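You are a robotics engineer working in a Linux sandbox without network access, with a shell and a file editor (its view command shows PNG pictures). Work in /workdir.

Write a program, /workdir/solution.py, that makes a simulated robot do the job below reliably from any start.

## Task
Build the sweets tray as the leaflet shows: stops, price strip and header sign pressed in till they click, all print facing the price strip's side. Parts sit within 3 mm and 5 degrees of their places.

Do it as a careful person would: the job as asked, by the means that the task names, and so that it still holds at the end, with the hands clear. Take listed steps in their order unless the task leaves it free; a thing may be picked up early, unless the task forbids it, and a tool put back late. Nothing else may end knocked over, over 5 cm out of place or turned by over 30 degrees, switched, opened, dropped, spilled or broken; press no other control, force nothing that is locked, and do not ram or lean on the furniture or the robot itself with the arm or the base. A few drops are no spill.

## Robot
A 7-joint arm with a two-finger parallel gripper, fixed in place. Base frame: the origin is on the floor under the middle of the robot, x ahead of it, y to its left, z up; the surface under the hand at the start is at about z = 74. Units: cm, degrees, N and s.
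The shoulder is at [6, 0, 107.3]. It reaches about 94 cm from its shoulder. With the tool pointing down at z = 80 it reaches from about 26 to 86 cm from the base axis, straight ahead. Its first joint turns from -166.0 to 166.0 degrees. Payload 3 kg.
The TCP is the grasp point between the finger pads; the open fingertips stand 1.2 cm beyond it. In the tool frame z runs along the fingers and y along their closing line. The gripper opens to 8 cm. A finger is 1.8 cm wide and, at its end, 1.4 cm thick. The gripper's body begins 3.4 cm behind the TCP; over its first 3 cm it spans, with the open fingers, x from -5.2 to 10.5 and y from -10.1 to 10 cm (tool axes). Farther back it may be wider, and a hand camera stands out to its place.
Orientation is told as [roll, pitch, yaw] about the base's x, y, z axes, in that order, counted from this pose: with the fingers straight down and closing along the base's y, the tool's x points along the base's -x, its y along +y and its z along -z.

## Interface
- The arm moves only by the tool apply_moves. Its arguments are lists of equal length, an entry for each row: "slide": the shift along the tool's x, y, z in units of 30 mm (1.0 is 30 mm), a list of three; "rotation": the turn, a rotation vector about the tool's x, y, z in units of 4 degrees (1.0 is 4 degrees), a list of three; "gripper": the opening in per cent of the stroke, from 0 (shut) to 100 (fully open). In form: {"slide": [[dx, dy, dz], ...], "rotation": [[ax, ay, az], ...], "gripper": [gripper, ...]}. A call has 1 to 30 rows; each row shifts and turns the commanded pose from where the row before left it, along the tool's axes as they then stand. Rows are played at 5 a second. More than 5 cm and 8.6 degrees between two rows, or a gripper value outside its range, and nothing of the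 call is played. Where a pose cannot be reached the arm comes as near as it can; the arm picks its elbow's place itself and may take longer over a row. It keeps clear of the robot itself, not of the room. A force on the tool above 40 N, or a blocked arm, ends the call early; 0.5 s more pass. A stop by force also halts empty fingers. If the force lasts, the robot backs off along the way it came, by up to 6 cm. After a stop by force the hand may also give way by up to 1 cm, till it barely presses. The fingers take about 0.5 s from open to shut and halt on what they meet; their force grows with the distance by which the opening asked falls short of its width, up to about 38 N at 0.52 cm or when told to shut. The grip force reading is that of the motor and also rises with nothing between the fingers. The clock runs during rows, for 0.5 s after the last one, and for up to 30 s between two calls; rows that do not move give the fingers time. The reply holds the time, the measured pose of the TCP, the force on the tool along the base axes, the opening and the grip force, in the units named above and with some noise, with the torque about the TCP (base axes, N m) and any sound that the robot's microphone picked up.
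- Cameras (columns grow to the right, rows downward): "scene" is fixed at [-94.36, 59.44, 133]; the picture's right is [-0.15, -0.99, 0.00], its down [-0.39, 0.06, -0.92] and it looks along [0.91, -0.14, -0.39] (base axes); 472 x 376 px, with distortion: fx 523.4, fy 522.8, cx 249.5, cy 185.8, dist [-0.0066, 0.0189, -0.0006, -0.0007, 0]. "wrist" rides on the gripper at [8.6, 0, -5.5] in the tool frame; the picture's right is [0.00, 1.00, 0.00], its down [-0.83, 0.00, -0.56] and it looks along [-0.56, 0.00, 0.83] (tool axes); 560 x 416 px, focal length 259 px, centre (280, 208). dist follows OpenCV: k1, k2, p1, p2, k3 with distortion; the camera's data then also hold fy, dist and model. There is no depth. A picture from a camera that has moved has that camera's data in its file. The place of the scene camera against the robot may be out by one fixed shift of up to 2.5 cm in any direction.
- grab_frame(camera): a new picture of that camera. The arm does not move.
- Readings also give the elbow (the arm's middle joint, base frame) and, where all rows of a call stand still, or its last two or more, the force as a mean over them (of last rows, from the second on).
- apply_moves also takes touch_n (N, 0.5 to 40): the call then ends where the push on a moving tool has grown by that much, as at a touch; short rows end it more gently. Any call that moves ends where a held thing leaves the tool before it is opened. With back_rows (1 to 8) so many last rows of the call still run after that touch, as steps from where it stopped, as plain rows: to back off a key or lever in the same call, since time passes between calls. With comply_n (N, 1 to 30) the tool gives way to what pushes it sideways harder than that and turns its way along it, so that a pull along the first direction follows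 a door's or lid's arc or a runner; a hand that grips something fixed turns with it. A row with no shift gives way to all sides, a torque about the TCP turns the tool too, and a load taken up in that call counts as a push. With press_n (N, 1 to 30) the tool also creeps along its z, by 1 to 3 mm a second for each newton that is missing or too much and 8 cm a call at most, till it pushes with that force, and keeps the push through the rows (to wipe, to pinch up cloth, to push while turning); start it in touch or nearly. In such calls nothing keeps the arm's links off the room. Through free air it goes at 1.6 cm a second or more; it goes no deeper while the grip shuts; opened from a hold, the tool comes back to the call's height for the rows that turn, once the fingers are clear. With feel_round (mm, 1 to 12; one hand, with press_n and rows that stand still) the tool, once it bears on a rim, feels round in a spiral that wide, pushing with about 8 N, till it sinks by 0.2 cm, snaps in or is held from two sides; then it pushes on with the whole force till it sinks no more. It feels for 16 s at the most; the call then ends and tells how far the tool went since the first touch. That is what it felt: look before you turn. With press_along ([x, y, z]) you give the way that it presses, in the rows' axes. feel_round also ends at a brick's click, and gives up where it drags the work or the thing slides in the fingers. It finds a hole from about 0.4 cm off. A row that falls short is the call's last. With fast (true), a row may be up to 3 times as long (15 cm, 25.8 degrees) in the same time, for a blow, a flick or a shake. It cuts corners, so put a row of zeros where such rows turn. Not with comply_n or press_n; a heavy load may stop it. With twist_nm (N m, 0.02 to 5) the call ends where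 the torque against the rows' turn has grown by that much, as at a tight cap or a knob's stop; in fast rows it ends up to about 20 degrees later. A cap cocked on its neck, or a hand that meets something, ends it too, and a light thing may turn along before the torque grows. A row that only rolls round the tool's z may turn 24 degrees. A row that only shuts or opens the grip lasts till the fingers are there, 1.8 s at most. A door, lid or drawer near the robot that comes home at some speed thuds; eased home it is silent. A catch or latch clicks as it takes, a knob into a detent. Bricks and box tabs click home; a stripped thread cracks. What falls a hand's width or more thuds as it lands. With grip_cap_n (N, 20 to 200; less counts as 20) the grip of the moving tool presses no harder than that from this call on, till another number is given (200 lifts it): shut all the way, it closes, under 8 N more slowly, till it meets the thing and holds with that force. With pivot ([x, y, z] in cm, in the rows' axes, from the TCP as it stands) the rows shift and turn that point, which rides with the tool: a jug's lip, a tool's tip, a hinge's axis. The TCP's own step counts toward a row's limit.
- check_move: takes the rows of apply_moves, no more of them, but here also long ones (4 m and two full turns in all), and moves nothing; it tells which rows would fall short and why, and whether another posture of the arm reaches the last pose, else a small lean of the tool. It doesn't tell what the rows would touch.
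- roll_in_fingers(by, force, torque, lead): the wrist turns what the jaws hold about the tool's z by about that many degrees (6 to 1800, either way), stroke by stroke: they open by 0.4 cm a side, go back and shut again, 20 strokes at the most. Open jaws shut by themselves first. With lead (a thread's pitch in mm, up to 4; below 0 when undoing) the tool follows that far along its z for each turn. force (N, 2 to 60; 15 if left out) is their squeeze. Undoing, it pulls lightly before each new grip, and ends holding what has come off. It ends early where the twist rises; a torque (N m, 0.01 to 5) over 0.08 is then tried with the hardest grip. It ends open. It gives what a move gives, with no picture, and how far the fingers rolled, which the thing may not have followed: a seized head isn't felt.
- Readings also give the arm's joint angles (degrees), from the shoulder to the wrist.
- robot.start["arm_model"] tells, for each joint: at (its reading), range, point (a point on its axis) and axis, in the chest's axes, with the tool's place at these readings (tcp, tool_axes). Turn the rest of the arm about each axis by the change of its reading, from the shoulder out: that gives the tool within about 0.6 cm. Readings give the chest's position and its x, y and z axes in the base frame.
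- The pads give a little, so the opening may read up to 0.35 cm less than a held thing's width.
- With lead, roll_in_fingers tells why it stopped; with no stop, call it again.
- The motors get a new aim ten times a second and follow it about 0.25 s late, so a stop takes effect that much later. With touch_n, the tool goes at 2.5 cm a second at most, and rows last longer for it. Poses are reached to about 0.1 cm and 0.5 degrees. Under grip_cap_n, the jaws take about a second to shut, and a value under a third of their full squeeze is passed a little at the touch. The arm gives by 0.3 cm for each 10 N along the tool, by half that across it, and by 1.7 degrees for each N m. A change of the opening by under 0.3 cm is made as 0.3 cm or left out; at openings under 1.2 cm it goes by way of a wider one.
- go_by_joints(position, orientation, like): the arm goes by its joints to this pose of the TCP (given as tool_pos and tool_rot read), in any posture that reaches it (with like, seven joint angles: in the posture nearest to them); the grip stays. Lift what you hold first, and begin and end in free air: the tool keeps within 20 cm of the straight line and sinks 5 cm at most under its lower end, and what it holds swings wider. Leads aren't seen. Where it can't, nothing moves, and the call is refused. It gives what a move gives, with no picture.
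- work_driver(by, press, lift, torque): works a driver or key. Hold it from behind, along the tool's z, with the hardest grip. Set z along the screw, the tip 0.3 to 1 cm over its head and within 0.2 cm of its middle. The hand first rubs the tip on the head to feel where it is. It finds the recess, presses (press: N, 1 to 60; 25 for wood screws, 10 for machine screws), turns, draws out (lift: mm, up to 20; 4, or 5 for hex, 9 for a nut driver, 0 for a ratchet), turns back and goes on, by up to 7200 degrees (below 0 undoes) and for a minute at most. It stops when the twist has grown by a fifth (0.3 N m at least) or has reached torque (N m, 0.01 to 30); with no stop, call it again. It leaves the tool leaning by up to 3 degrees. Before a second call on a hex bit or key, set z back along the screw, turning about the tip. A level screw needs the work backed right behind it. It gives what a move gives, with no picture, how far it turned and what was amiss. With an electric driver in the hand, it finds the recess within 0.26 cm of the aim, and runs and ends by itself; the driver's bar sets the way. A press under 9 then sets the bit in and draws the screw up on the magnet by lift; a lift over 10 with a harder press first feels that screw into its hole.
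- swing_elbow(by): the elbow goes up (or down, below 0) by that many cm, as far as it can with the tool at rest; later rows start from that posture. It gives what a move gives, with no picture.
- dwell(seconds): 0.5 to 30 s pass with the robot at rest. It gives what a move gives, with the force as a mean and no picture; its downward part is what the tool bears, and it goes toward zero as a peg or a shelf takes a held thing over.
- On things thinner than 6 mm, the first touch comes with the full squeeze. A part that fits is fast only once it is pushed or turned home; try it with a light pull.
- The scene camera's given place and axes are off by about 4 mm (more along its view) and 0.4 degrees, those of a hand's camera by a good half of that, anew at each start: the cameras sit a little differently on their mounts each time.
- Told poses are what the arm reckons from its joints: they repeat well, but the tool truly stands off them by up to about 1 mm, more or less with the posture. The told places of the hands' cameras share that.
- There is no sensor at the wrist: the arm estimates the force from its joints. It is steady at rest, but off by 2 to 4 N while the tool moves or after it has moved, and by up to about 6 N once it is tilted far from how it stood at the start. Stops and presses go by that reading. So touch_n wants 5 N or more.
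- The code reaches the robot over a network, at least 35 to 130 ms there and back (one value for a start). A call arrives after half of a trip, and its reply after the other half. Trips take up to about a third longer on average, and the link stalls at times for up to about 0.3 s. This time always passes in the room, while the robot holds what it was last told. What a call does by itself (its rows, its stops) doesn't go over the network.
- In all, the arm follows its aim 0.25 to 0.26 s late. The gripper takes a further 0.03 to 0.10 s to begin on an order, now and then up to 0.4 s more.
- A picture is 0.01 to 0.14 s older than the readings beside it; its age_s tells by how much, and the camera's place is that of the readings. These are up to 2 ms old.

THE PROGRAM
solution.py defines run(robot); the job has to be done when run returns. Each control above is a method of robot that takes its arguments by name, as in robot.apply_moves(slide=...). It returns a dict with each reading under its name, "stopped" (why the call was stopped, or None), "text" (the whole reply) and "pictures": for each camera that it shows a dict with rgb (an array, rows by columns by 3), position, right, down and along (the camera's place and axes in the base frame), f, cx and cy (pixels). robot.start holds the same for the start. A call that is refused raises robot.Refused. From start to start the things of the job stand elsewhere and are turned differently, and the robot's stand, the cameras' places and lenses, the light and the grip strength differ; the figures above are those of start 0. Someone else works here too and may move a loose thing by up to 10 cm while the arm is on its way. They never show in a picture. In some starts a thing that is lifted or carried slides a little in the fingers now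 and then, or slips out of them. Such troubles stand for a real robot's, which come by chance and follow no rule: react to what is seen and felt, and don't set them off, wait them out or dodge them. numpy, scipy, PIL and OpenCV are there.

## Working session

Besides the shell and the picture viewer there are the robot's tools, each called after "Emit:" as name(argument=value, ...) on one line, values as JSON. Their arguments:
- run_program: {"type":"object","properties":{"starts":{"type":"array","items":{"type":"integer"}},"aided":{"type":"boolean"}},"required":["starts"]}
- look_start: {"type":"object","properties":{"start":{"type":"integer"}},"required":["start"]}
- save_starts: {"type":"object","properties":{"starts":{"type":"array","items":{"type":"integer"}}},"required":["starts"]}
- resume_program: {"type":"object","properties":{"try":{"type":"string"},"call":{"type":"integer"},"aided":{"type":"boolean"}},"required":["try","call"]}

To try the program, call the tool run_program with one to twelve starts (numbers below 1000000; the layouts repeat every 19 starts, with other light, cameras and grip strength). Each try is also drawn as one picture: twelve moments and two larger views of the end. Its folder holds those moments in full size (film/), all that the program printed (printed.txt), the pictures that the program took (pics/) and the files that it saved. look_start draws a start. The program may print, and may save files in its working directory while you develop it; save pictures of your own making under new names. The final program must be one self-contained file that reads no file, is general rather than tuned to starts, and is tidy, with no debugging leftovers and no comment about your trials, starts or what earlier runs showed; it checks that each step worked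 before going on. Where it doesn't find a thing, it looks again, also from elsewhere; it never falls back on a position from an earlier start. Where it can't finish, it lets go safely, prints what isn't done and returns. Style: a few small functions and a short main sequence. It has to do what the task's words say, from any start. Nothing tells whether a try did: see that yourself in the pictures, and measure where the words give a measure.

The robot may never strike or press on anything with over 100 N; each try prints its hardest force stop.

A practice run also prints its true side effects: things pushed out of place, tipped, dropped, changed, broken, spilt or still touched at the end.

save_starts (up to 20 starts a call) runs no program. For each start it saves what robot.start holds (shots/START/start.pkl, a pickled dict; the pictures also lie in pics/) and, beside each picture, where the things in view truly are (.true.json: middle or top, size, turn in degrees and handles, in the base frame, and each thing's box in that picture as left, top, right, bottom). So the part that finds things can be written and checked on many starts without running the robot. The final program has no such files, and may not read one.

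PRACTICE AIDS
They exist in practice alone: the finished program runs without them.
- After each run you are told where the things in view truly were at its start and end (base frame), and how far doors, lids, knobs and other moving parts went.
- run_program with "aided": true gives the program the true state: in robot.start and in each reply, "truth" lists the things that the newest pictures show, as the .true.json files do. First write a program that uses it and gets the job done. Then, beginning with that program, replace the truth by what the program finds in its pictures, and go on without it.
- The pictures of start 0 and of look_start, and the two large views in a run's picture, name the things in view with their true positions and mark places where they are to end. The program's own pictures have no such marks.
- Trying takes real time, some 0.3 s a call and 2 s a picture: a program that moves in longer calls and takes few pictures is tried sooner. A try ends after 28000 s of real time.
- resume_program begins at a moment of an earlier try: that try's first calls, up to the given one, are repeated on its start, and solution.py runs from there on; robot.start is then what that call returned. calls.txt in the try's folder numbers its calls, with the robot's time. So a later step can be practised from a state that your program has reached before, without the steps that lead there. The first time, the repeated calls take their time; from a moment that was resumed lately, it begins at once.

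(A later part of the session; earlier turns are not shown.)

```bash
cd /workdir && wc -l src/*.py && cat src/a_geom.py src/c_arm.py
```

```text
  250 src/a_geom.py
  175 src/b_view.py
  299 src/b_wfind.py
  189 src/c_arm.py
  221 src/d_plan.py
  259 src/e_bench.py
  352 src/f_skills.py
 1745 total
"""Builds the sweets tray: finds each part with the hand camera, plans a grip and sets it in.

Lengths are in cm and angles in degrees. A pose is a 4 x 4 matrix. A part's own frame has its
origin under its middle, z up and, once it is on the tray, -y towards the price strip.
"""
import collections
import contextlib
import functools
import itertools

import cv2
import numpy as np
from scipy.spatial import ConvexHull
from scipy.spatial.transform import Rotation

TABLE = 74.0
X, Y, Z = np.eye(3)


class Trouble(Exception):
    """A step did not work."""


# What a failed step raises; a picture that makes no sense can also break off a fit.
FAULTS = (Trouble, ValueError, LookupError, RuntimeError, cv2.error)


# ---------------------------------------------------------------- poses and convex solids

def shift(*offset):
    pose = np.eye(4)
    pose[:3, 3] = np.hstack(offset)
    return pose


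def turn(axis, degrees=1.0):
    pose = np.eye(4)
    pose[:3, :3] = Rotation.from_rotvec(np.multiply(axis, degrees), degrees=True).as_matrix()
    return pose


def inv(pose):
    return np.linalg.inv(pose)


def apply(pose, points):
    return points @ pose[:3, :3].T + pose[:3, 3]


def unit(vectors):
    return vectors / (np.linalg.norm(vectors, axis=-1, keepdims=True) + 1e-12)


def rotvec(poses):
    return Rotation.from_matrix(poses[..., :3, :3]).as_rotvec(degrees=True)


def about(point, motion):
    """The motion with its origin moved to a point."""
    return shift(point) @ motion @ shift(-point)


def apart(a, b):
    """Distance and angle between two poses."""
    return np.linalg.norm(a[:3, 3] - b[:3, 3]), np.linalg.norm(rotvec(inv(a) @ b))


def box(xs, ys, zs):
    return np.array(list(itertools.product(xs, ys, zs)), float)


def block(width, depth, z0, z1, x=0.0, y=0.0):
    return box((x - width / 2, x + width / 2), (y - depth / 2, y + depth / 2), (z0, z1))


def foot(width, depth, z0, z1, chamfer=0.22):
    """A block whose lower edges are chamfered."""
    return np.r_[block(width, depth, z0 + chamfer, z1),
                 block(width - 2 * chamfer, depth - 2 * chamfer, z0, z0)[::2]]


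def panel(width, thickness, z0, z1, radius):
    """An upright plate with rounded top corners."""
    arc = [(width / 2 - radius * (1 - np.cos(a)), z1 - radius * (1 - np.sin(a)))
           for a in np.radians([0, 30, 60, 90])]
    return np.array([[side * x, face * thickness / 2, z] for x, z in arc + [(width / 2, z0)]
                     for side in (-1, 1) for face in (-1, 1)])


def disc(radius, x, y, z, corners=10):
    angle = np.arange(corners) * 2 * np.pi / corners
    return np.c_[x + radius * np.cos(angle), y + radius * np.sin(angle), np.full(corners, z)]


def planes_of(corners):
    planes = ConvexHull(corners).equations
    return planes[np.unique(planes.round(4) + 0.0, axis=0, return_index=True)[1]]


def outside(planes, points):
    """How far each point lies outside a convex solid (below zero: inside)."""
    return (points @ planes[:, :3].T + planes[:, 3]).max(-1)


def edges_of(corners, planes):
    """The edges of a convex solid, each with its ends and the normals of its two faces."""
    on = np.abs(corners @ planes[:, :3].T + planes[:, 3]) < 1e-5
    for i, j in itertools.combinations(range(len(planes)), 2):
        shared = corners[on[:, i] & on[:, j]]
        if len(shared) > 1:
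            along = shared @ np.cross(planes[i, :3], planes[j, :3])
            yield shared[along.argmin()], shared[along.argmax()], planes[i, :3], planes[j, :3]


def spread(a, b, step):
    count = max(1, round(np.linalg.norm(b - a) / step))
    return a + (b - a) * ((np.arange(count) + 0.5) / count)[:, None]


def skin_of(corners, step):
    """Points all over a convex solid's faces, and their normals."""
    hull, random = ConvexHull(corners), np.random.default_rng(0)
    triangles = corners[hull.simplices]
    areas = np.linalg.norm(np.cross(*(triangles[:, 1:] - triangles[:, :1]).swapaxes(0, 1)), axis=1) / 2
    count = int(areas.sum() / step ** 2) + 1
    which = np.searchsorted(areas.cumsum(), (np.arange(count) + 0.5) / count * areas.sum())
    weights = random.dirichlet([1, 1, 1], count)
    return np.einsum("nk,nkd->nd", weights, triangles[which]), hull.equations[which, :3]


class Shape:
    """A union of convex solids, with outlines (corners, normal) of holes and prints on its faces."""

    def __init__(self, solids, outlines=(), step=0.35):
        self.solids, self.corners = solids, np.concatenate(solids)
        self.planes = [planes_of(solid) for solid in solids]
        self.low, self.high = self.corners.min(0), self.corners.max(0)
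        self.middle, self.radius = (self.low + self.high) / 2, np.linalg.norm(self.high - self.low) / 2
        lines = [edge for solid, planes in zip(solids, self.planes) for edge in edges_of(solid, planes)]
        lines += [(a, b, normal, normal) for corners, normal in outlines
                  for a, b in zip(corners, np.roll(corners, 1, 0))]
        self.edges = self.bare_edges(np.array([(point, unit(b - a), m, n) for a, b, m, n in lines
                                               for point in spread(a, b, step)]))
        skin, normals = map(np.concatenate, zip(*[skin_of(solid, step * 1.3) for solid in solids]))
        bare = self.distance(skin + 0.02 * normals) > 0
        self.skin, self.normals = skin[bare], normals[bare]
        self.cloud = np.r_[self.corners, self.edges[:, 0], self.skin[::3]]
        self.printed = np.zeros(len(self.skin), bool)
        for corners, _ in outlines:
            self.printed |= ((self.skin > corners.min(0) - 0.01) & (self.skin < corners.max(0) + 0.01)).all(1)

    def bare_edges(self, edges):
        """Leaves out the edge samples along which two solids join flush."""
        point, _, m, n = edges.swapaxes(0, 1)
        cosine = (m * n).sum(1, keepdims=True)
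        probes = (0.02 * m - 0.03 * (n - cosine * m), 0.02 * n - 0.03 * (m - cosine * n), 0.02 * (m + n))
        return edges[np.all([self.distance(point + probe) > 1e-6 for probe in probes], 0)]

    def distance(self, points):
        return np.min([outside(planes, points) for planes in self.planes], 0)

    def rests(self):
        """The poses in which it can stand or lie on z = 0, upright first."""
        hulls = [ConvexHull(solid) for solid in self.solids]
        centre = np.average([hull.points.mean(0) for hull in hulls], 0, [hull.volume for hull in hulls])
        planes, poses = planes_of(self.corners), []
        for plane in planes[np.argsort(planes[:, 2])]:
            pose = np.eye(4)
            pose[:3, :3] = Rotation.align_vectors([-Z], [plane[:3]])[0].as_matrix()
            pose = shift(0, 0, -plane[3]) @ pose
            corners, above = apply(pose, self.corners), apply(pose, centre)
            stand = ConvexHull(corners[corners[:, 2] < 1e-3, :2]).equations
            if -(stand @ np.r_[above[:2], 1]).max() > 0.035 * above[2]:
                poses.append(shift(-apply(pose, self.middle)[:2], 0) @ pose)
        return poses

    def entry(self, eye, rays, limit=np.inf):
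        """After how many lengths of each ray from the eye it meets this shape, all in the shape's frame."""
        reach = np.clip(rays @ (self.middle - eye) / (rays * rays).sum(1), 0, limit)
        near = np.linalg.norm(eye + rays * reach[:, None] - self.middle, axis=1) < self.radius
        entry = np.full(len(rays), np.inf)
        for planes in self.planes if near.any() else ():
            slope = planes[:, :3] @ rays[near].T + 1e-12
            cut = -(planes[:, :3] @ eye + planes[:, 3])[:, None] / slope
            first, last = np.where(slope < 0, cut, 0).max(0), np.where(slope > 0, cut, np.inf).min(0)
            entry[near] = np.minimum(entry[near], np.where(first < last, first, np.inf))
        return entry


# ---------------------------------------------------------------- the parts

LANES, WALLS, DECK = (-7.0, 0.0, 7.0), (-10.5, -3.5, 3.5, 10.5), 1.78
PIN_X, STRIP_Y, WIDE_Y, NARROW_Y, LANE_Y, STOP_Y, HEADER_Y = 11.9, -9.6, -6.15, 5.9, 0.4, -7.15, 9.1


def toothed(ys, floor, top, gaps):
    """A length of rail with gaps (middle, width) cut across it."""
    xs = sorted([-12.8, 12.8] + [x + side * width / 2 for x, width in gaps for side in (-1, 1)])
    return [box((-12.8, 12.8), ys, (0, floor))] + [box(xs[i:i + 2], ys, (floor, top))
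                                                   for i in range(0, len(xs), 2)]


def notched(y0, y1):
    return toothed((y0, y1), 0.72, 1.58, [(x, 2.5) for x in LANES] + [(x, 0.7) for x in WALLS])


def slotted(y0, y1, y, width, floor, top):
    walls = [box((-12.8, 12.8), ys, (0, top)) for ys in ((y0, y - 0.65), (y + 0.65, y1))]
    return walls + toothed((y - 0.65, y + 0.65), floor, top, [(x, width) for x in LANES])


def holes(y, top):
    return [(disc(0.35, x, y, z), normal) for x in (-PIN_X, PIN_X) for z, normal in ((top, Z), (0, -Z))]


def label(width, y, z0, z1):
    return [(box((-width / 2, width / 2), [y], (z0, z1))[[0, 1, 3, 2]], -Y)]


def base_shape():
    socket = [block(13.0, 0.45, DECK, DECK + 1.2, 0, HEADER_Y + y) for y in (-1.475, 1.475)]
    socket += [block(0.45, 2.5, DECK, DECK + 1.2, x, HEADER_Y) for x in (-6.275, 6.275)]
    pins = [np.concatenate([disc(r, x, y, DECK + z, 8) for r, z in ((0.3, 0), (0.3, 1.0), (0.13, 1.3))])
            for x in (-PIN_X, PIN_X) for y in (STRIP_Y, WIDE_Y + 1.05, NARROW_Y)]
    return Shape([block(26.94, 21.94, 0.33, DECK - 0.02)] + socket + pins, step=0.5)


def pusher_shape():
    coil = np.concatenate([disc(0.9, 4.36, 2.7, x, 12)[:, [2, 0, 1]] for x in (-0.8, 0.8)])
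    band = box((-0.62, 0.62), (-5.82, 2.7), [1.7])[[0, 1, 3, 2]]
    return Shape([foot(2.2, 8.9, 0, 0.87, 0.11), foot(2.4, 12.8, 0.87, 1.7, 0.15),
                  block(3.94, 0.52, 1.7, 5.76, 0, 3.0), coil], [(band, Z)])


SHAPES = {
    "base": base_shape(),
    "wide rail": Shape(notched(0.05, 2.05) + slotted(-2.05, 0.05, -1.0, 5.1, 0.5, 1.58), holes(1.05, 1.58)),
    "narrow rail": Shape(notched(-1.0, 1.0), holes(0, 1.58)),
    "pusher": pusher_shape(),
    "divider": Shape([foot(2.0, 8.9, 0, 0.8), foot(0.6, 12.8, 0.8, 1.8, 0.2),
                      panel(12.8, 0.3, 1.8, 6.18, 1.1)[:, [1, 0, 2]]]),
    "stop": Shape([foot(5.0, 1.2, 0, 1.4), panel(5.0, 0.33, 1.4, 4.6, 0.76)], step=0.25),
    "strip": Shape(slotted(-1.1, 1.1, 0, 4.7, 0.8, 1.78), holes(0, 1.78)),
    "tag": Shape([foot(4.6, 1.2, 0, 3.6)], label(4.14, -0.6, 0.95, 3.46), step=0.25),
    "header": Shape([foot(12, 2.4, 0, 1.4), block(11.95, 0.42, 1.4, 10.47)], label(11.25, -0.21, 5.85, 10.12)),
    "leaflet": Shape([apply(turn(X, -29), block(42.4, 0.3, 0.2, 32.4)), block(42.2, 18.6, 0, 0.3, 0, 9.5)], step=1.0),
    "carton": Shape([block(20, 14, 0, 9.7, 0, 7)], label(19.6, 0, 7.0, 9.5), step=0.8),
}


# ---------------------------------------------------------------- the arm

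DOWN = np.diag([-1.0, 1.0, -1.0, 1.0])
SHOULDER = np.array([6.0, 0.0, 0.0])
TOUCH, FIRM = 7, 15
STRIDE = 1.5


def pose_from(place):
    """The tool's pose at (bearing, radius, height, lean, side lean, spin) round the shoulder."""
    bearing, radius, height, lean, side_lean, spin = place
    return (shift(SHOULDER) @ turn(Z, bearing) @ shift(radius, 0, height)
            @ turn([side_lean, -lean, 0]) @ turn(Z, spin) @ DOWN)


def place_from(poses):
    """The reverse of pose_from, with the spin in the range of the last joint."""
    x, y, height = np.moveaxis(poses[..., :3, 3] - SHOULDER, -1, 0)
    bearing = np.arctan2(y, x)
    rest = Rotation.from_rotvec(-bearing[..., None] * Z) * Rotation.from_matrix((poses @ DOWN)[..., :3, :3])
    _, _, qz, qw = np.moveaxis(rest.as_quat(), -1, 0)
    spin = (np.degrees(2 * np.arctan2(qz, qw)) + 135) % 360 - 135
    swing = (rest * Rotation.from_rotvec(-spin[..., None] * Z, degrees=True)).as_rotvec(degrees=True)
    return np.stack([np.degrees(bearing), np.hypot(x, y), height, -swing[..., 1], swing[..., 0], spin], -1)


def line(a, b, step=1.0):
    """Poses along the straight way from a to b, without a."""
    distance, angle = apart(a, b)
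    count = int(max(distance, angle / 2) / step) + 1
    return [shift((b - a)[:3, 3] * k / count) @ a @ turn(rotvec(inv(a) @ b), k / count)
            for k in range(1, count + 1)]


def sweep(a, b, inward):
    """Poses along the way round the shoulder from a to b, bent inward by so many cm."""
    start, end = place_from(a), place_from(b)
    change = np.abs(end - start)
    length = max(np.hypot(change[0] * 1.3, change[1] + 2.5 * abs(inward)), change[[0, 3, 4, 5]].sum() / 2)
    return np.array([pose_from(start + (end - start) * part - [0, inward * np.sin(np.pi * part), 0, 0, 0, 0])
                     for part in np.linspace(0, 1, int(length / STRIDE) + 2)])


class Joints:
    """The arm's kinematics, for many poses at once."""

    def __init__(self, start):
        model, chest = start["arm_model"], np.array(start["chest position"])
        self.zero, self.points = np.array(model["at"]), np.array(model["point"]) + chest
        self.axes, (self.low, self.high) = unit(np.array(model["axis"])), np.array(model["range"]).T
        self.tool = shift(model["tcp"] + chest)
        self.tool[:3, :3] = Rotation.from_matrix(np.array(model["tool_axes"]).T).as_matrix()

    def forward(self, angles):
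        """The tool's poses, and a point on each joint's axis and its direction."""
        chain, points, axes = np.tile(np.eye(4), (len(angles), 1, 1)), [], []
        for point, axis, change in zip(self.points, self.axes, (angles - self.zero).T):
            points.append(chain[:, :3, :3] @ point + chain[:, :3, 3])
            axes.append(chain[:, :3, :3] @ axis)
            link = np.tile(np.eye(4), (len(angles), 1, 1))
            link[:, :3, :3] = Rotation.from_rotvec(change[:, None] * axis, degrees=True).as_matrix()
            link[:, :3, 3] = point - link[:, :3, :3] @ point
            chain = chain @ link
        return chain @ self.tool, np.stack(points, 1), np.stack(axes, 1)

    def solve(self, poses):
        """Joint angles with the elbow up, and whether they reach the poses."""
        bearing, radius, _, _, _, spin = place_from(poses).T
        angles = np.tile([0.0, 20.0, 0.0, 110.0, 0.0, 45.0, 0.0], (len(poses), 1))
        angles[:, 0], angles[:, 3], angles[:, 6] = bearing, 190 - 1.6 * radius, -spin
        weights = np.array([1, 1, 0.3, 1, 1, 1, 1])
        for _ in range(16):
            tool, points, axes = self.forward(angles)
            error = np.c_[(poses - tool)[:, :3, 3] / 30, np.radians(rotvec(poses @ inv(tool)))]
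            jacobian = np.concatenate([np.cross(axes, tool[:, None, :3, 3] - points) / 30, axes], 2) * weights[:, None]
            gram = jacobian.swapaxes(1, 2) @ jacobian + 1e-3 * np.eye(6)
            step = np.degrees(jacobian @ np.linalg.solve(gram, error[..., None]))[..., 0] * weights
            angles += step / np.maximum(1, np.abs(step).max(1, keepdims=True) / 25)
        return angles, np.abs(error).max(1) < 2e-3

    def slack(self, poses):
        """By how many degrees each pose stays clear of the joints' limits and of a flat wrist or elbow."""
        angles, reached = self.solve(np.array(poses))
        low = np.maximum(self.low + 3, [-999, -999, -999, 30, -120, 8, -999])
        high = np.minimum(self.high - 3, [999, 999, 999, 999, 120, 999, 999])
        return np.where(reached, np.minimum(angles - low, high - angles).min(1), -99)


class Arm:
    """Plays tool poses as rows and keeps the newest readings."""

    def __init__(self, robot):
        self.robot, self.reading, self.opening, self.clicks = robot, robot.start, 8.0, 0

    @property
    def pose(self):
        pose = shift(self.reading["tool_pos"])
        pose[:3, :3] = Rotation.from_euler("xyz", self.reading["tool_rot"], degrees=True).as_matrix()
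        return pose @ DOWN

    @property
    def width(self):
        return self.reading["width"]

    def call(self, control, **arguments):
        try:
            self.reading = {**self.reading, **getattr(self.robot, control)(**arguments)}
        except self.robot.Refused as refusal:
            raise Trouble(f"{control} was refused: {refusal}")
        self.clicks += any(sound in self.reading["text"].partition("heard")[2] for sound in ("snap", "click"))

    def play(self, poses, **options):
        """Runs through the poses, a row for each. Tells why it stopped early, if it did."""
        steps = [inv(a) @ b for a, b in zip([self.pose] + poses, poses)]
        for first in range(0, len(steps), 30):
            rows = steps[first:first + 30]
            self.call("apply_moves", slide=[(row[:3, 3] / 3).tolist() for row in rows],
                      rotation=[(rotvec(row) / 4).tolist() for row in rows],
                      gripper=[float(np.clip(self.opening / 8 * 100, 0, 100))] * len(rows), **options)
            if self.reading["stopped"]:
                return self.reading["stopped"]
        return None

    def follow(self, poses, pace=4.0, **options):
        """Follows a close-set way at up to pace cm a row, with a soft start and end."""
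        poses = [self.pose] + poses
        gaps = [apart(a, b) for a, b in zip(poses, poses[1:])]
        run = np.cumsum([0] + [max(distance / pace, angle / 7.5) + 1e-6 for distance, angle in gaps])
        speeds = np.minimum(1, 0.4 * np.arange(1, int(run[-1] + 3) + 1))
        marks = np.cumsum(np.minimum(speeds, speeds[::-1]))
        rows = []
        for index in np.interp(marks * run[-1] / marks[-1], run, np.arange(len(run))):
            k = min(int(index), len(poses) - 2)
            a, b, part = poses[k], poses[k + 1], index - k
            rows.append(shift((b - a)[:3, 3] * part) @ a @ turn(rotvec(inv(a) @ b), part))
        return self.play(rows + rows[-1:], **options)

    def go(self, goal, pace=2.0, **options):
        return self.follow(line(self.pose, goal), pace, **options)

    def lift(self, height, pace=2.0, **options):
        return self.go(shift(0, 0, height) @ self.pose, pace, **options)

    def feel(self, waypoints, pace=0.5, touch=TOUCH):
        """Feels its way through the poses, with a rest at each. Tells whether it met something."""
        rows = [row for a, b in zip([self.pose] + waypoints, waypoints) for row in line(a, b, pace) + [b]]
        return bool(self.play(rows, touch_n=touch))

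    def lower(self, goal, *onward, **options):
        """Gets exactly above the goal, then feels its way down to it and onward."""
        return self.feel([shift(0, 0, (self.pose - goal)[2, 3]) @ goal, goal, *onward], **options)

    def aim(self, goal, point):
        """Goes to the goal; what the wrist then still lacks of its turn is made up for at a point of the tool."""
        for _ in range(3):
            if abs(rotvec(goal @ inv(self.pose))[2]) > 0.22:
                self.play([goal] * 2)
        return shift(apply(goal, point) - apply(self.pose, point)) @ self.pose

    def feel_round(self):
        """Searches for a slot with the held part, which bears on its rim."""
        self.play([self.pose] * 4, press_n=FIRM, feel_round=3, press_along=(-self.pose[2, :3]).tolist())
        log('  feel round', self.reading['contact_force'], self.reading['text'].split('\n')[12:])  #dev

    def ease(self):
        """Takes a downward push off the tool."""
        if self.reading["contact_force"][2] > TOUCH:
            self.lift(0.03 * self.reading["contact_force"][2], 0.3)

    def grip(self, opening):
        self.opening = opening
        self.play([self.pose] * 3)

    @property
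    def twist(self):
        """How far the upper arm is rolled out of the posture that the plans count on."""
        return abs(self.reading["joint angles"][2])

    def raise_elbow(self):
        """Undoes the sideways drift of the elbow."""
        for _ in range(3):
            if self.twist > 15:
                self.call("swing_elbow", by=20)

    def take_posture(self, angles):
        """Changes to the posture nearest to these joint angles. The hand needs free air all round."""
        self.call("go_by_joints", position=self.reading["tool_pos"], orientation=self.reading["tool_rot"],
                  like=angles.tolist())
```

```bash
cd /workdir && cat src/d_plan.py src/e_bench.py
```

```text
# ---------------------------------------------------------------- grips and room for the hand

TIP = box((-0.95, 0.95), (0, 1.4), (-0.45, 1.22))
STEM = np.r_[box((-0.95, 0.95), (0, 1.4), [-0.45]), box((-1.05, 1.05), (0, 2.55), (-2.2, -3.5))]
CAMERA = np.array([[x, y, z] for x, z in ((9.56, -4.9), (10.96, -6.9), (7.5, -6.2), (9.0, -8.6)) for y in (-2, 2)])
BODY = Shape([np.r_[box((-2.0, 2.0), (-9.4, 9.4), [-3.4]), box((-2.3, 2.3), (-10.1, 10.1), [-4.3]),
                    box((-3.2, 3.2), (-10.3, 10.3), (-7, -10.5))],
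              CAMERA, box((0, 9), (-1.2, 1.2), (-7, -9)), box((-5.3, 0), (-2.5, 2.5), (-4.5, -10.5)),
              np.r_[disc(5.2, 0, 0, -10.5), disc(5.6, 0, 0, -26)]], step=2.0)
JAW = Shape([TIP, STEM], step=1.0)
PAD = box(np.linspace(-0.9, 0.9, 10), [0], np.linspace(-0.5, 1.2, 10))
BACK = shift(0, 0, -6.5)


def mirrored(places, axis):
    return np.unique(np.r_[places, np.multiply(places, 1 - 2 * axis)] + 0.0, axis=0)


# Where each part can be pinched: the closing axis, the width there, and places for the TCP.
PINCHES = {
    "wide rail": [(Y, 4.1, mirrored(box((2.2, 4.8, 9.2, 11.9), [0], (1.6, 2.0, -0.3)), X)),
                  (Z, 1.58, mirrored(box((2.2, 11.9), (-1.5, 1.5), [0.79]), X))],
    "narrow rail": [(Y, 2.0, mirrored(box((2.2, 4.8, 9.2, 11.9), [0], (2.0, -0.3)), X)),
                    (Z, 1.58, mirrored(box((2.2, 11.9), (-0.9, 0.9), [0.79]), X))],
    "strip": [(Y, 2.2, mirrored(box((0, 3.5, 7, 12.1), [0], (2.1, 2.35, -0.2)), X)),
              (Z, 1.78, mirrored(box((3.5, 11.9), (-0.8, 0.8), [0.89]), X))],
    "pusher": [(Y, 0.54, box((-1, 0, 1), [3.0], [5.15])), (X, 3.95, box([0], [3.0], (3.2, 4.6))),
               (X, 2.4, np.r_[box([0], (-5.3, -3, -1, 5.6), [1.9]), box([0], (-5.3, 0), [0.5])]),
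               (Z, 1.7, box((-0.8, 0.8), (-3.5, -0.5), [0.85]))],
    "divider": [(X, 0.3, mirrored(box([0], (0, 2, 4, 5.4), (4.2, 5.3)), Y)),
                (Z, 0.8, box((-1.93, -1.65, 1.65, 1.93), (-3.3, 0, 3.3), [0.4]))],
    "stop": [(Y, 0.33, box((-1.5, 0, 1.5), [0], [3.6])),
             (X, 5.0, mirrored([[0, 1.33, 3.2], [0, 0.87, 1.0], [0, 1.12, 1.0], [0, 1.26, 2.2], [0, 0, 3.3]], Y))],
    "tag": [(X, 4.6, box([0], (-1.1, 0, 1.1), (0.6, 1.8, 3.2))), (Y, 1.2, box((-1.3, 0, 1.3), [0], (0.6, 1.8, 3.0))),
            (Z, 3.6, box((-1.2, 0, 1.2), (-1.1, 1.1), [1.8]))],
    "header": [(Y, 0.42, np.r_[box((-5, -2.5, 0, 2.5, 5), [0], [9.4]), box((-5.3, 5.3), [0], (4.5, 7))]),
               (Z, 1.4, box((-4.8, 0, 4.8), (-1.85, -1.55, 1.55, 1.85), [0.7]))],
}
SYMMETRIC = ("narrow rail", "divider", "stop", "strip")
SQUARE = (0, 0)
SKEWS = [(side * spin, side * tip) for side in (-1, 1) for spin, tip in ((11, 0), (22, 0), (0, 12), (0, 22), (18, 18))]
NEVER = 1e3
Grips = collections.namedtuple("Grips", "poses widths weakness")
Move = collections.namedtuple("Move", "cost thing grip skew goal")


def fingers_gap(points, opening):
    """How far points in the tool's frame lie from the fingers."""
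    return JAW.distance(np.c_[points[:, 0], np.abs(points[:, 1]) - opening / 2, points[:, 2]]).min(initial=9)


def list_grips(kind):
    """All grips on a kind of part: the tool's poses in the part's frame, the widths, and costs for a weak hold."""
    shape, grips = SHAPES[kind], []
    for axis, width, places in PINCHES[kind]:
        across = turn(np.cross(Y, axis), 90) @ DOWN
        for place, angle in itertools.product(places, range(-176 + 10 * int(axis[2]), 180, 16)):
            for pose in (shift(place) @ turn(axis, angle) @ across @ turn(Z, flip) for flip in (0, 180)):
                pads = [shape.distance(apply(pose, PAD + side * (width / 2 - 0.05) * Y)) < 0 for side in (-1, 1)]
                touch, points = min(pad.mean() for pad in pads), apply(inv(pose), shape.cloud)
                if touch > 0.025 and fingers_gap(points, width + 0.2) > 0.03 and BODY.distance(points).min() > 0.5:
                    lever = np.linalg.norm(((place - shape.middle) * (1 - axis))[:2])
                    grips.append((pose, width, 0.3 / np.sqrt(touch) + 0.2 * lever))
    return Grips(*map(np.array, zip(*grips)))


def skewed(tools, skew):
    """The tool poses turned about their TCPs by two angles: round the vertical, and along their closing lines."""
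    turned, axes = tools.copy(), skew[0] * Z + skew[1] * unit(np.cross(Z, tools[..., :3, 1]))
    turned[..., :3, :3] = Rotation.from_rotvec(axes, degrees=True).as_matrix() @ tools[..., :3, :3]
    return turned


def cloud_of(things):
    return np.concatenate([apply(thing.pose, thing.shape.cloud) for thing in things] + [np.zeros((0, 3))])


def near(points, centre, reach):
    return points[((points - centre) ** 2).sum(1) < reach ** 2]


def heights_of(tools, openings):
    """How high the fingers and the hand's body stay above the table at these tool poses."""
    up, level = tools[:, 2, :3], tools[:, 2, 3] - TABLE
    fingers = (np.c_[up[:, 0], -np.abs(up[:, 1]), up[:, 2]] @ JAW.corners.T).min(1) - np.abs(up[:, 1]) * openings / 2
    return level + fingers, level + (up @ BODY.corners.T).min(1)


def gaps_at(tool, opening, obstacles):
    """How far the fingers and the hand's body stay from the obstacles at a tool pose."""
    points = apply(inv(tool), obstacles)
    points = points[((points > BODY.low - 2) & (points < np.r_[BODY.high[:2], 1.3] + 2)).all(1)]
    return fingers_gap(near(points, 0, opening / 2 + 6), opening), BODY.distance(points).min(initial=9)


def covered_up(shape, pose, obstacles, depth=0.2):
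    """Whether an obstacle is in the way of a part that rises from this pose."""
    points = near(obstacles, apply(pose, shape.middle), shape.radius + 5)
    return any(shape.distance(apply(inv(pose), points - rise * Z)).min(initial=9) < -depth for rise in (0.7, 1.5, 3, 5))


def least_opening(width, skew=SQUARE):
    return np.clip(width + (0.6 if skew == SQUARE else 3.2), 1.3, 8.0)


def terrain(obstacles, margin):
    """The height of the table and the obstacles on it over each cell, widened by the margin."""
    heights = np.full(GRID, TABLE, np.float32)
    np.maximum.at(heights, cells_of(obstacles), obstacles[:, 2])
    return cv2.dilate(heights, cv2.getStructuringElement(cv2.MORPH_ELLIPSE, (2 * round(margin / CELL) + 1,) * 2))


class Planner:
    """Chooses grips that suit both ends of a move, and ways between them."""

    def __init__(self, joints):
        self.joints = joints
        self.grips = {kind: list_grips(kind) for kind in PINCHES}

    def costs(self, tools, openings, obstacles):
        """What each tool pose costs: its lean, and want of room and of reach; NEVER if it cannot be."""
        costs, openings = np.full(len(tools), NEVER), np.broadcast_to(openings, len(tools))
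        lean, tilt = np.degrees(np.arccos(np.clip(-tools[:, 2, 2], -1, 1))), np.abs(tools[:, 2, 1])
        fingers, body = heights_of(tools, openings)
        index = np.flatnonzero((lean < 70) & (tilt < 0.75) & (fingers > 0.08) & (body > 0.35))
        if len(index):
            passed = np.r_[tools[index], shift(0, 0, 9) @ tools[index], tools[index] @ BACK]
            slack = self.joints.slack(passed).reshape(3, -1).min(0)
            for k, slack in zip(index[slack > 0], slack[slack > 0]):
                points = near(obstacles, tools[k, :3, 3], 30)
                beside, above = gaps_at(tools[k], openings[k], points)
                if beside > 0.08 and above > 0.35 and min(gaps_at(tools[k] @ BACK, openings[k], points)) > 0.08:
                    costs[k] = (lean[k] / 25 + max(0, 15 - slack) / 8 + 4 * max(0, 0.7 - beside) + max(0, 1.5 - above))
        return costs

    def grip_costs(self, thing, pose, others, skew=SQUARE):
        """What each grip costs on the thing in this pose. Fingers that come askew turn the part as they shut."""
        grips, obstacles = self.grips[thing.kind], cloud_of(others + [thing] * any(skew))
        if covered_up(thing.shape, pose, cloud_of(t for t in others if not t.seated and t.name != "base")):
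            return np.full(len(grips.poses), NEVER)
        tools = skewed(pose @ grips.poses, skew)
        costs = self.costs(tools, least_opening(grips.widths, skew), obstacles) + grips.weakness + np.hypot(*skew) / 10
        for k in np.flatnonzero(costs < NEVER) if any(skew) else ():
            turned = tools[k] @ inv(grips.poses[k])
            if gap_to_table(thing.shape, turned) < -0.25 or covered_up(thing.shape, turned, cloud_of(others), -0.2):
                costs[k] = NEVER
        return costs

    def first_move(self, thing, goals, stages, others, skews=(SQUARE,)):
        """The first move of the cheapest way to one of the goals, by the stages if need be."""
        picks = np.array([self.grip_costs(thing, thing.pose, others, skew) for skew in skews])
        if picks.min() >= NEVER or not goals:
            return Move(NEVER, thing, None, SQUARE, None)
        table = np.array([self.grip_costs(thing, pose, others) for pose in goals + stages])
        hops = np.array([(row + table).min(1) + 3 for row in table])
        rest = np.where(np.arange(len(table)) < len(goals), 0, NEVER)
        for _ in range(3):
            rest = np.minimum(rest, (hops + rest).min(1))
        total = picks.min(0) + table + rest[:, None] + 3
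        goal, grip = np.unravel_index(total.argmin(), total.shape)
        return Move(total.min(), thing, grip, skews[picks[:, grip].argmin()], (goals + stages)[goal])

    def drag_for(self, thing, others, table):
        """A pose of the shut fingertips on a low face of the part, and a shift towards more room and reach."""
        shape, obstacles = thing.shape, cloud_of(others)
        tops = apply(thing.pose, shape.skin[shape.normals @ thing.pose[2, :3] > 0.9])
        under = apply(inv(thing.pose), tops[:, None] + disc(0.5, 0, 0, -0.12, 6))
        tops = tops[(tops[:, 2] < TABLE + 2.2) & (shape.distance(under).max(1) < 0)]
        if not len(tops):
            return None
        tops, bearing = tops[::len(tops) // 40 + 1], place_from(shift(thing.middle) @ DOWN)[0]
        hands = np.array([pose_from([bearing, 0, 0, lean, 0, spin])
                          for lean in (0, 16, 32, 45) for spin in (0, 90, 180, -90)])
        tips = np.r_[TIP, TIP * [1, -1, 1]] @ hands[:, :3, :3].swapaxes(1, 2)
        hands[:, :3, 3] = [-tip[tip[:, 2] < tip[:, 2].min() + 0.1].mean(0) for tip in tips]
        tools = np.array([shift(top + 0.4 * Z) @ hand for top in tops for hand in hands])
        costs = self.costs(tools, 0, cloud_of(others + [thing]))
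        costs += np.repeat(np.linalg.norm(tops - thing.middle, axis=1), len(hands))
        tool, drags = tools[costs.argmin()], []
        for offset in disc(5, 0, 0, 0, 12) if costs.min() < NEVER else ():
            goal = shift(offset) @ thing.pose
            gaps = [shape.distance(apply(inv(shift(offset * part) @ thing.pose), obstacles)).min()
                    for part in (0, 0.3, 0.6, 1)]
            if (min(gaps) > min(gaps[0], 0.5) - 0.1 and table[cells_of(disc(4, *(thing.middle + offset)))].all()
                    and self.costs((shift(offset) @ tool)[None], 0, obstacles)[0] < NEVER):
                strain = abs(place_from(shift(offset + thing.middle) @ DOWN)[1] - 55) ** 2 / 100
                drags.append((min(self.grip_costs(thing, goal, others).min(), 15) + strain - min(gaps[-1], 5), offset))
        return (shift(0, 0, -0.4) @ tool, min(drags, key=lambda drag: drag[0])[1]) if drags else None

    def way(self, start, goal, opening, obstacles, table, load=None):
        """A free way round the shoulder that ends as low over the goal as is safe.

        A load, given by its points in the tool's frame, is kept low and over bare table where it can be.
        """
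        margin, floor, slope, sag = (2.2, TABLE + 13, 0.2, 0) if load is None else (2.0, TABLE, 0.7, 1.2)
        ground, jaw = terrain(obstacles, margin), JAW.cloud + opening / 2 * Y
        carried = np.r_[jaw, jaw * [1, -1, 1]] if load is None else np.r_[jaw, jaw * [1, -1, 1], load]
        ways = []
        for inward in (0, 7, -7, 14, -14, 22):
            tools = sweep(start, goal, inward)
            needs = []
            for points in (carried, BODY.cloud):
                points = points @ tools[:, :3, :3].swapaxes(1, 2) + tools[:, None, :3, 3] * [1, 1, 0]
                needs.append((ground[cells_of(points)] - points[..., 2]).max(1) + margin)
            need = np.max(needs, 0)
            end = max(need[-1], goal[2, 3])
            need[0], need[-1] = max(need[0], start[2, 3]), end
            need[1:-1] = need[1:-1].clip(floor) + sag
            run = np.abs(np.subtract.outer(*[np.arange(len(tools))] * 2)) * STRIDE
            tools[:, 2, 3] = (need - slope * (run - 2.5).clip(0)).max(1)
            cost = len(tools) + 0.15 * (tools[:, 2, 3] - TABLE).sum()
            if load is not None:
                below = cells_of(tools[:, :3, :3] @ load.mean(0) + tools[:, :3, 3])
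                cost += (terrain(obstacles, 4)[below] > TABLE).sum() + 8 * (~table[below]).sum()
            ways.append((cost, tools, shift(0, 0, end - goal[2, 3]) @ goal))
        for _, tools, end in sorted(ways, key=lambda way: way[0]):
            if self.joints.slack(np.r_[tools[1::2], [end]]).min() > -1:
                return line(start, tools[0]), list(tools[1:]), line(tools[-1], end)
        raise Trouble("no free way for the hand")


# ---------------------------------------------------------------- keeping track of the table

# The leaflet's steps: for each part its name, its seat's x and y on the base, and its height over the deck.
STEPS = [
    [("wide rail", 0, WIDE_Y, 0), ("narrow rail", 0, NARROW_Y, 0)],
    [("pusher", x, LANE_Y, 0) for x in LANES],
    [("divider", x, LANE_Y, 0) for x in WALLS],
    [("stop", x, STOP_Y, 0.5) for x in LANES],
    [("strip", 0, STRIP_Y, 0)],
    [(f"{colour} tag", x, STRIP_Y, 0.8) for colour, x in zip(("yellow", "green", "blue"), LANES)],
    [("header", 0, HEADER_Y, 0.15)],
]
PLACES = sum(STEPS, [])
CLICKING = ("stop", "strip", "header")
POINTS = np.moveaxis(np.indices(GRID), 0, -1) * CELL + CORNER
RADII = np.linalg.norm(POINTS - SHOULDER[:2], axis=-1)


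def within(radius, point):
    """A mask of the cells round a point."""
    return np.linalg.norm(POINTS - point[:2], axis=-1) < radius


def seats_of(place):
    """The poses on the base that fill a place."""
    name, x, y, height = place
    return [shift(x, y, DECK + height) @ turn(Z, angle) for angle in ((0, 180) if name in SYMMETRIC else (0,))]


def along_table(thing, pose):
    """The pose nearest to the given one that the thing can get to by sliding and turning on the table."""
    slide = (apply(pose, thing.shape.middle) - thing.middle) * [1, 1, 0]
    return shift(slide) @ about(thing.middle, turn(Z, rotvec(pose @ inv(thing.pose))[2])) @ thing.pose


class Bench:
    """Knows where the things are, and keeps that up to date with the hand camera."""

    def __init__(self, robot):
        self.arm, self.planner = Arm(robot), Planner(Joints(robot.start))
        self.lost = [Thing(name) for name in PAINTS for _ in range(COUNTS.get(name, 1))]
        self.base, self.loose, self.sought, self.table = self.lost[0], [], set(), None
        self.held = self.hold = self.first_hold = self.sure = None

    def things(self, *but):
        return [thing for thing in self.base.group * (self.base not in self.lost) + self.loose if thing not in but]

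    def obstacles(self):
        """Points of all things, also of lost ones where they were last."""
        return cloud_of(self.things() + [part for t in self.lost if t.pose is not None for part in t.group])

    def open(self, places):
        return [place for place in places if place not in [part.seated for part in self.base.riders]]

    def seat(self, thing, place, seat):
        self.forget(thing)
        self.base.riders[thing], thing.seated, thing.pose = seat, place, self.base.pose @ seat

    def forget(self, thing):
        self.lost, self.loose = ([other for other in group if other is not thing] for group in (self.lost, self.loose))
        self.base.riders.pop(thing, None)
        self.sought.discard(thing)
        thing.seated = None

    def lose(self, thing):
        log('LOST', thing.name)  #dev
        self.forget(thing)
        self.lost.append(thing)

    def found(self, thing, pose):
        """Notes where a thing is; a part that sits in an open seat counts as seated."""
        self.forget(thing)
        thing.put(pose)
        self.loose += [thing] * (thing is not self.base)
        for place, seat in self.open_seats(thing):
            if np.less(apart(self.base.pose @ seat, pose), (0.35, 4)).all():
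                self.seat(thing, place, seat)
        log('  found', thing.name, told(thing), thing.seated, wrong(thing))  #dev

    def open_seats(self, thing):
        places = self.open(PLACES) if self.base not in self.lost else []
        return [(place, seat) for place in places if place[0] == thing.name for seat in seats_of(place)]

    def head_for(self, goal):
        """Moves the hand along a free way to the goal, or as low over it as is safe. Tells whether it got there."""
        load = self.held and apply(self.hold, self.held.shape.cloud[::2])
        up, across, down = self.planner.way(self.arm.pose, goal, self.arm.opening, self.obstacles(), self.table, load)
        log('travel', np.round(place_from(goal)), 'top', round(max(p[2, 3] for p in across) - TABLE, 1), 'end', round(down[-1][2, 3] - goal[2, 3], 1))  #dev
        for poses, pace in ((up, 2.5), (across, 3.5 if self.held else 4.8), (down, 2.5)):
            if np.greater(apart(self.arm.pose, poses[-1]), (0.6, 1.5)).any() and self.arm.follow(poses, pace):
                raise Trouble(f"the arm was stopped on its way ({self.arm.reading['stopped']})")
        twist = self.arm.twist  #dev
        self.arm.raise_elbow()
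        if self.arm.twist > 25 or twist > 50: log('  twist', twist, self.arm.reading['joint angles'])  #dev
        return np.less(apart(self.arm.pose, down[-1]), (1.0, 3)).all()

    def travel(self, goal):
        """Heads for the goal. If the shoulder has turned over, an empty hand first goes up to set that right."""
        arrived = self.head_for(goal)
        if self.arm.twist > 60 and not self.held:
            bearing, *_, spin = place_from(goal)
            self.head_for(pose_from([bearing, 56, 108, 0, 0, spin]))
            self.arm.take_posture(self.planner.joints.solve(self.arm.pose[None])[0][0])
            log('UNTWIST', self.arm.reading['joint angles'], self.arm.reading['text'].split('\n')[12:])  #dev
            arrived = self.head_for(goal)
        if not arrived:
            raise Trouble("the arm did not get to its pose")

    def snap(self):
        self.arm.call("grab_frame", camera="wrist")
        view = View(self.arm.reading["pictures"]["wrist"], self.arm.pose, self.arm.width)
        keep(self, self.arm.reading, view)  #dev
        return view

    def visit(self, places):
        """Takes a picture from each of the places (bearing, radius, height, spin) that the hand can get to."""
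        views = []
        for bearing, radius, height, spin in places:
            goal = pose_from([bearing, radius, height, 0, 0, spin])
            if self.planner.joints.slack([goal])[0] > 0:
                self.travel(goal)
                views.append(self.snap())
        return views

    def overview(self, bearings):
        bearings = sorted(bearings, reverse=bool(place_from(self.arm.pose)[0] > np.mean(bearings)))
        return self.visit([(b, 36, 112, 0) for b in bearings] + [(b, 58, 110, 0) for b in bearings[::-1]])

    def circle(self, point, height):
        """Pictures of a point from four sides."""
        bearing, radius = place_from(shift(point) @ DOWN)[:2]
        spins = sorted((-80, 0, 80, 170), reverse=bool(place_from(self.arm.pose)[5] > 45))
        radius = np.clip(radius - 2, 34, 76 - 0.3 * (height - 88))
        return self.visit([(bearing, radius, height, spin) for spin in spins])

    def detect(self, thing, views, area, tumbled=True, strict=False):
        """Looks for a lost thing in the pictures."""
        hints = [self.base.pose @ seat for _, seat in self.open_seats(thing)] + [thing.pose] * (thing.pose is not None)
        area = area & self.table & ((RADII < 100) | (thing.name == "carton"))
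        best = detect(thing, views, self.things(thing), area, hints if tumbled and thing.kind in PINCHES else None)
        if best and (borne_out(best) or not strict):
            self.found(thing, best.pose)

    def survey(self):
        """Finds the things and calibrates the camera on them. Parts that are still in doubt then count as lost."""
        views = self.overview(range(-40, 86, 25))
        View.wood = table_tint(views)
        self.table = table_top(views)
        for thing in self.lost[:]:
            self.detect(thing, views, True, tumbled=False)
        if self.base not in self.lost:
            views += self.circle(self.base.middle, 96)
        parts = [thing for thing in self.things() if thing.name not in PATCHES]
        align(parts, views, self.things(), ON_TABLE, np.r_[REACHES, REACHES[3:]], calibrate=True)
        log('mount', View.mount[:3, 3], rotvec(View.mount))  #dev
        for thing in parts:
            if not borne_out(fit(thing, thing.pose, views, self.things(thing), NUDGED)):
                self.lose(thing)

    def inspect(self, thing):
        """Finds out from close by, and from all sides, just how a part lies."""
        self.lose(thing)
        views = self.circle(thing.middle, thing.middle[2] + 13)
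        self.track(views)
        self.detect(thing, views, within(thing.shape.radius + 4, thing.middle), strict=True)

    def search(self, needed):
        """Looks for the parts that are newly lost or needed now: round where each was last, then everywhere."""
        for thing in [t for t in self.lost if t.name in needed or t.name not in PATCHES and t not in self.sought]:
            for wide in (False, True):
                if thing in self.lost and (wide or thing.pose is not None):
                    views = self.overview(range(-78, 123, 25)) if wide else self.circle(thing.middle, 102)
                    self.track(views)
                    self.detect(thing, views, wide or within(25, thing.middle))
                    if thing in self.loose:
                        self.inspect(thing)
            self.sought.update([thing] * (thing in self.lost))

    def track(self, views, wanted=None):
        """Updates the things that show well in the pictures; those that are gone count as lost."""
        for thing in self.things(*self.base.riders):
            scene = self.things(thing) + [self.held] * bool(self.held)
            enough = 0.06 if thing is wanted else 0.25
            good = [view for view in views if showing(thing, view, scene + [thing]) > enough]
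            if good and thing.name not in PATCHES:
                outcome = fit(thing, thing.pose, good, scene, NUDGED)
                if thing is self.base:
                    steady = fit(thing, thing.pose, good, scene, UNTURNED, REACHES[3:])
                    outcome = steady if steady.edges > outcome.edges - 0.1 else outcome
                note(thing, outcome, showing(thing, good[0], scene + [thing]), thing is wanted)  #dev
                if borne_out(outcome):
                    thing.put(along_table(thing, outcome.pose))
                elif thing is wanted or outcome.paint + outcome.edges < 0.8:
                    self.lose(thing)

    def watch_load(self, view):
        """Fits the held part to the picture, and looks further if it seems to have slid or swung in the fingers."""
        tool, scene, held = self.arm.pose, self.things(), self.held

        def attempt(drop, angle=None):
            start = shift(0, 0, -drop) @ tool @ self.first_hold
            if angle is not None:
                points = apply(start, held.shape.cloud)
                pinched = points[np.linalg.norm(apply(inv(tool), points)[:, ::2], axis=1).argmin()]
                start = about(pinched, turn(tool[:3, 1], angle)) @ start
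            outcome = fit(held, start, [view], scene, IN_HAND if angle is None else SLIPPED, REACHES[2:], tool)
            doubt = 0.05 * (drop > 0) if angle is None else 0.17
            return outcome._replace(score=outcome.exact + outcome.score / 8 - doubt)

        best = first = attempt(0)
        if best.score < 1.1:
            best = best_of([best] + [attempt(drop) for drop in np.arange(0.2, 3, 0.2)])
        if best.score < 0.9:
            angles = np.arange(-8, 9) * 20 / max(held.shape.radius, 4)
            best = best_of([best] + [attempt(drop, angle) for drop in (0, 0.6, 1.2) for angle in angles])
        log('  in hand', offset(tool @ self.first_hold, best.pose, tool), np.array(first[:4]), ('SLID', np.array(best[:4])) if best is not first else '', 'w', self.arm.width, wrong(held, best.pose))  #dev
        held.pose, self.hold, self.sure = best.pose, inv(tool) @ best.pose, best.score > 0.62
        if best is not first:
            self.first_hold = self.hold

    def look(self, wanted=None):
        """Takes a picture and updates what it shows, also how the held part sits in the hand."""
        view = self.snap()
        if self.held and self.arm.width < 0.1:
            raise Trouble(f"the {self.held.name} slipped out")
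        if self.held:
            self.watch_load(view)
        self.track([view], wanted)
        if wanted in self.lost:
            raise Trouble(f"the {wanted.name} is not where it was")
        return view

    def check(self, part, views):
        """Whether the pictures show a seated part in its seat, and the right way round."""
        outcome, turned = (fit(part, part.pose @ turn(Z, angle), views, self.things(part), NUDGED)
                           for angle in (0, 180))
        log('  check', part.name, offset(part.pose, outcome.pose, part.pose), np.array(outcome[:3]), np.array(turned[:3]))  #dev
        backwards = (part.name not in SYMMETRIC and turned.paint > outcome.paint + 0.1
                     and turned.edges > outcome.edges - 0.08)
        return borne_out(outcome) and np.less(apart(outcome.pose, part.pose), (0.3, 4)).all() and not backwards

    def stages(self, thing, rests):
        """Poses at free spots of the table in which the part could be set down."""
        free = np.ones(GRID, np.uint8)
        free[cells_of(self.obstacles())] = 0
        inside = cv2.distanceTransform(self.table.astype(np.uint8), cv2.DIST_L2, 3) * CELL
        room = np.minimum(cv2.distanceTransform(free, cv2.DIST_L2, 3) * CELL, 2 * (inside - 2)) - thing.shape.radius
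        merit = (np.minimum(room, 11) - 0.3 * np.maximum(np.abs(RADII - 58) - 10, 0)
                 - 0.06 * np.linalg.norm(POINTS - thing.middle[:2], axis=-1))
        merit[(room < 1.5) | (np.abs(RADII - 56) > 18)] = -NEVER
        poses = []
        for _ in range(2):
            if merit.max() > -NEVER:
                spot = POINTS[np.unravel_index(merit.argmax(), GRID)]
                merit[within(20, spot)] = -NEVER
                poses += [shift(spot, TABLE) @ turn(Z, yaw) @ rest for yaw in range(0, 360, 45) for rest in rests]
        return poses
```

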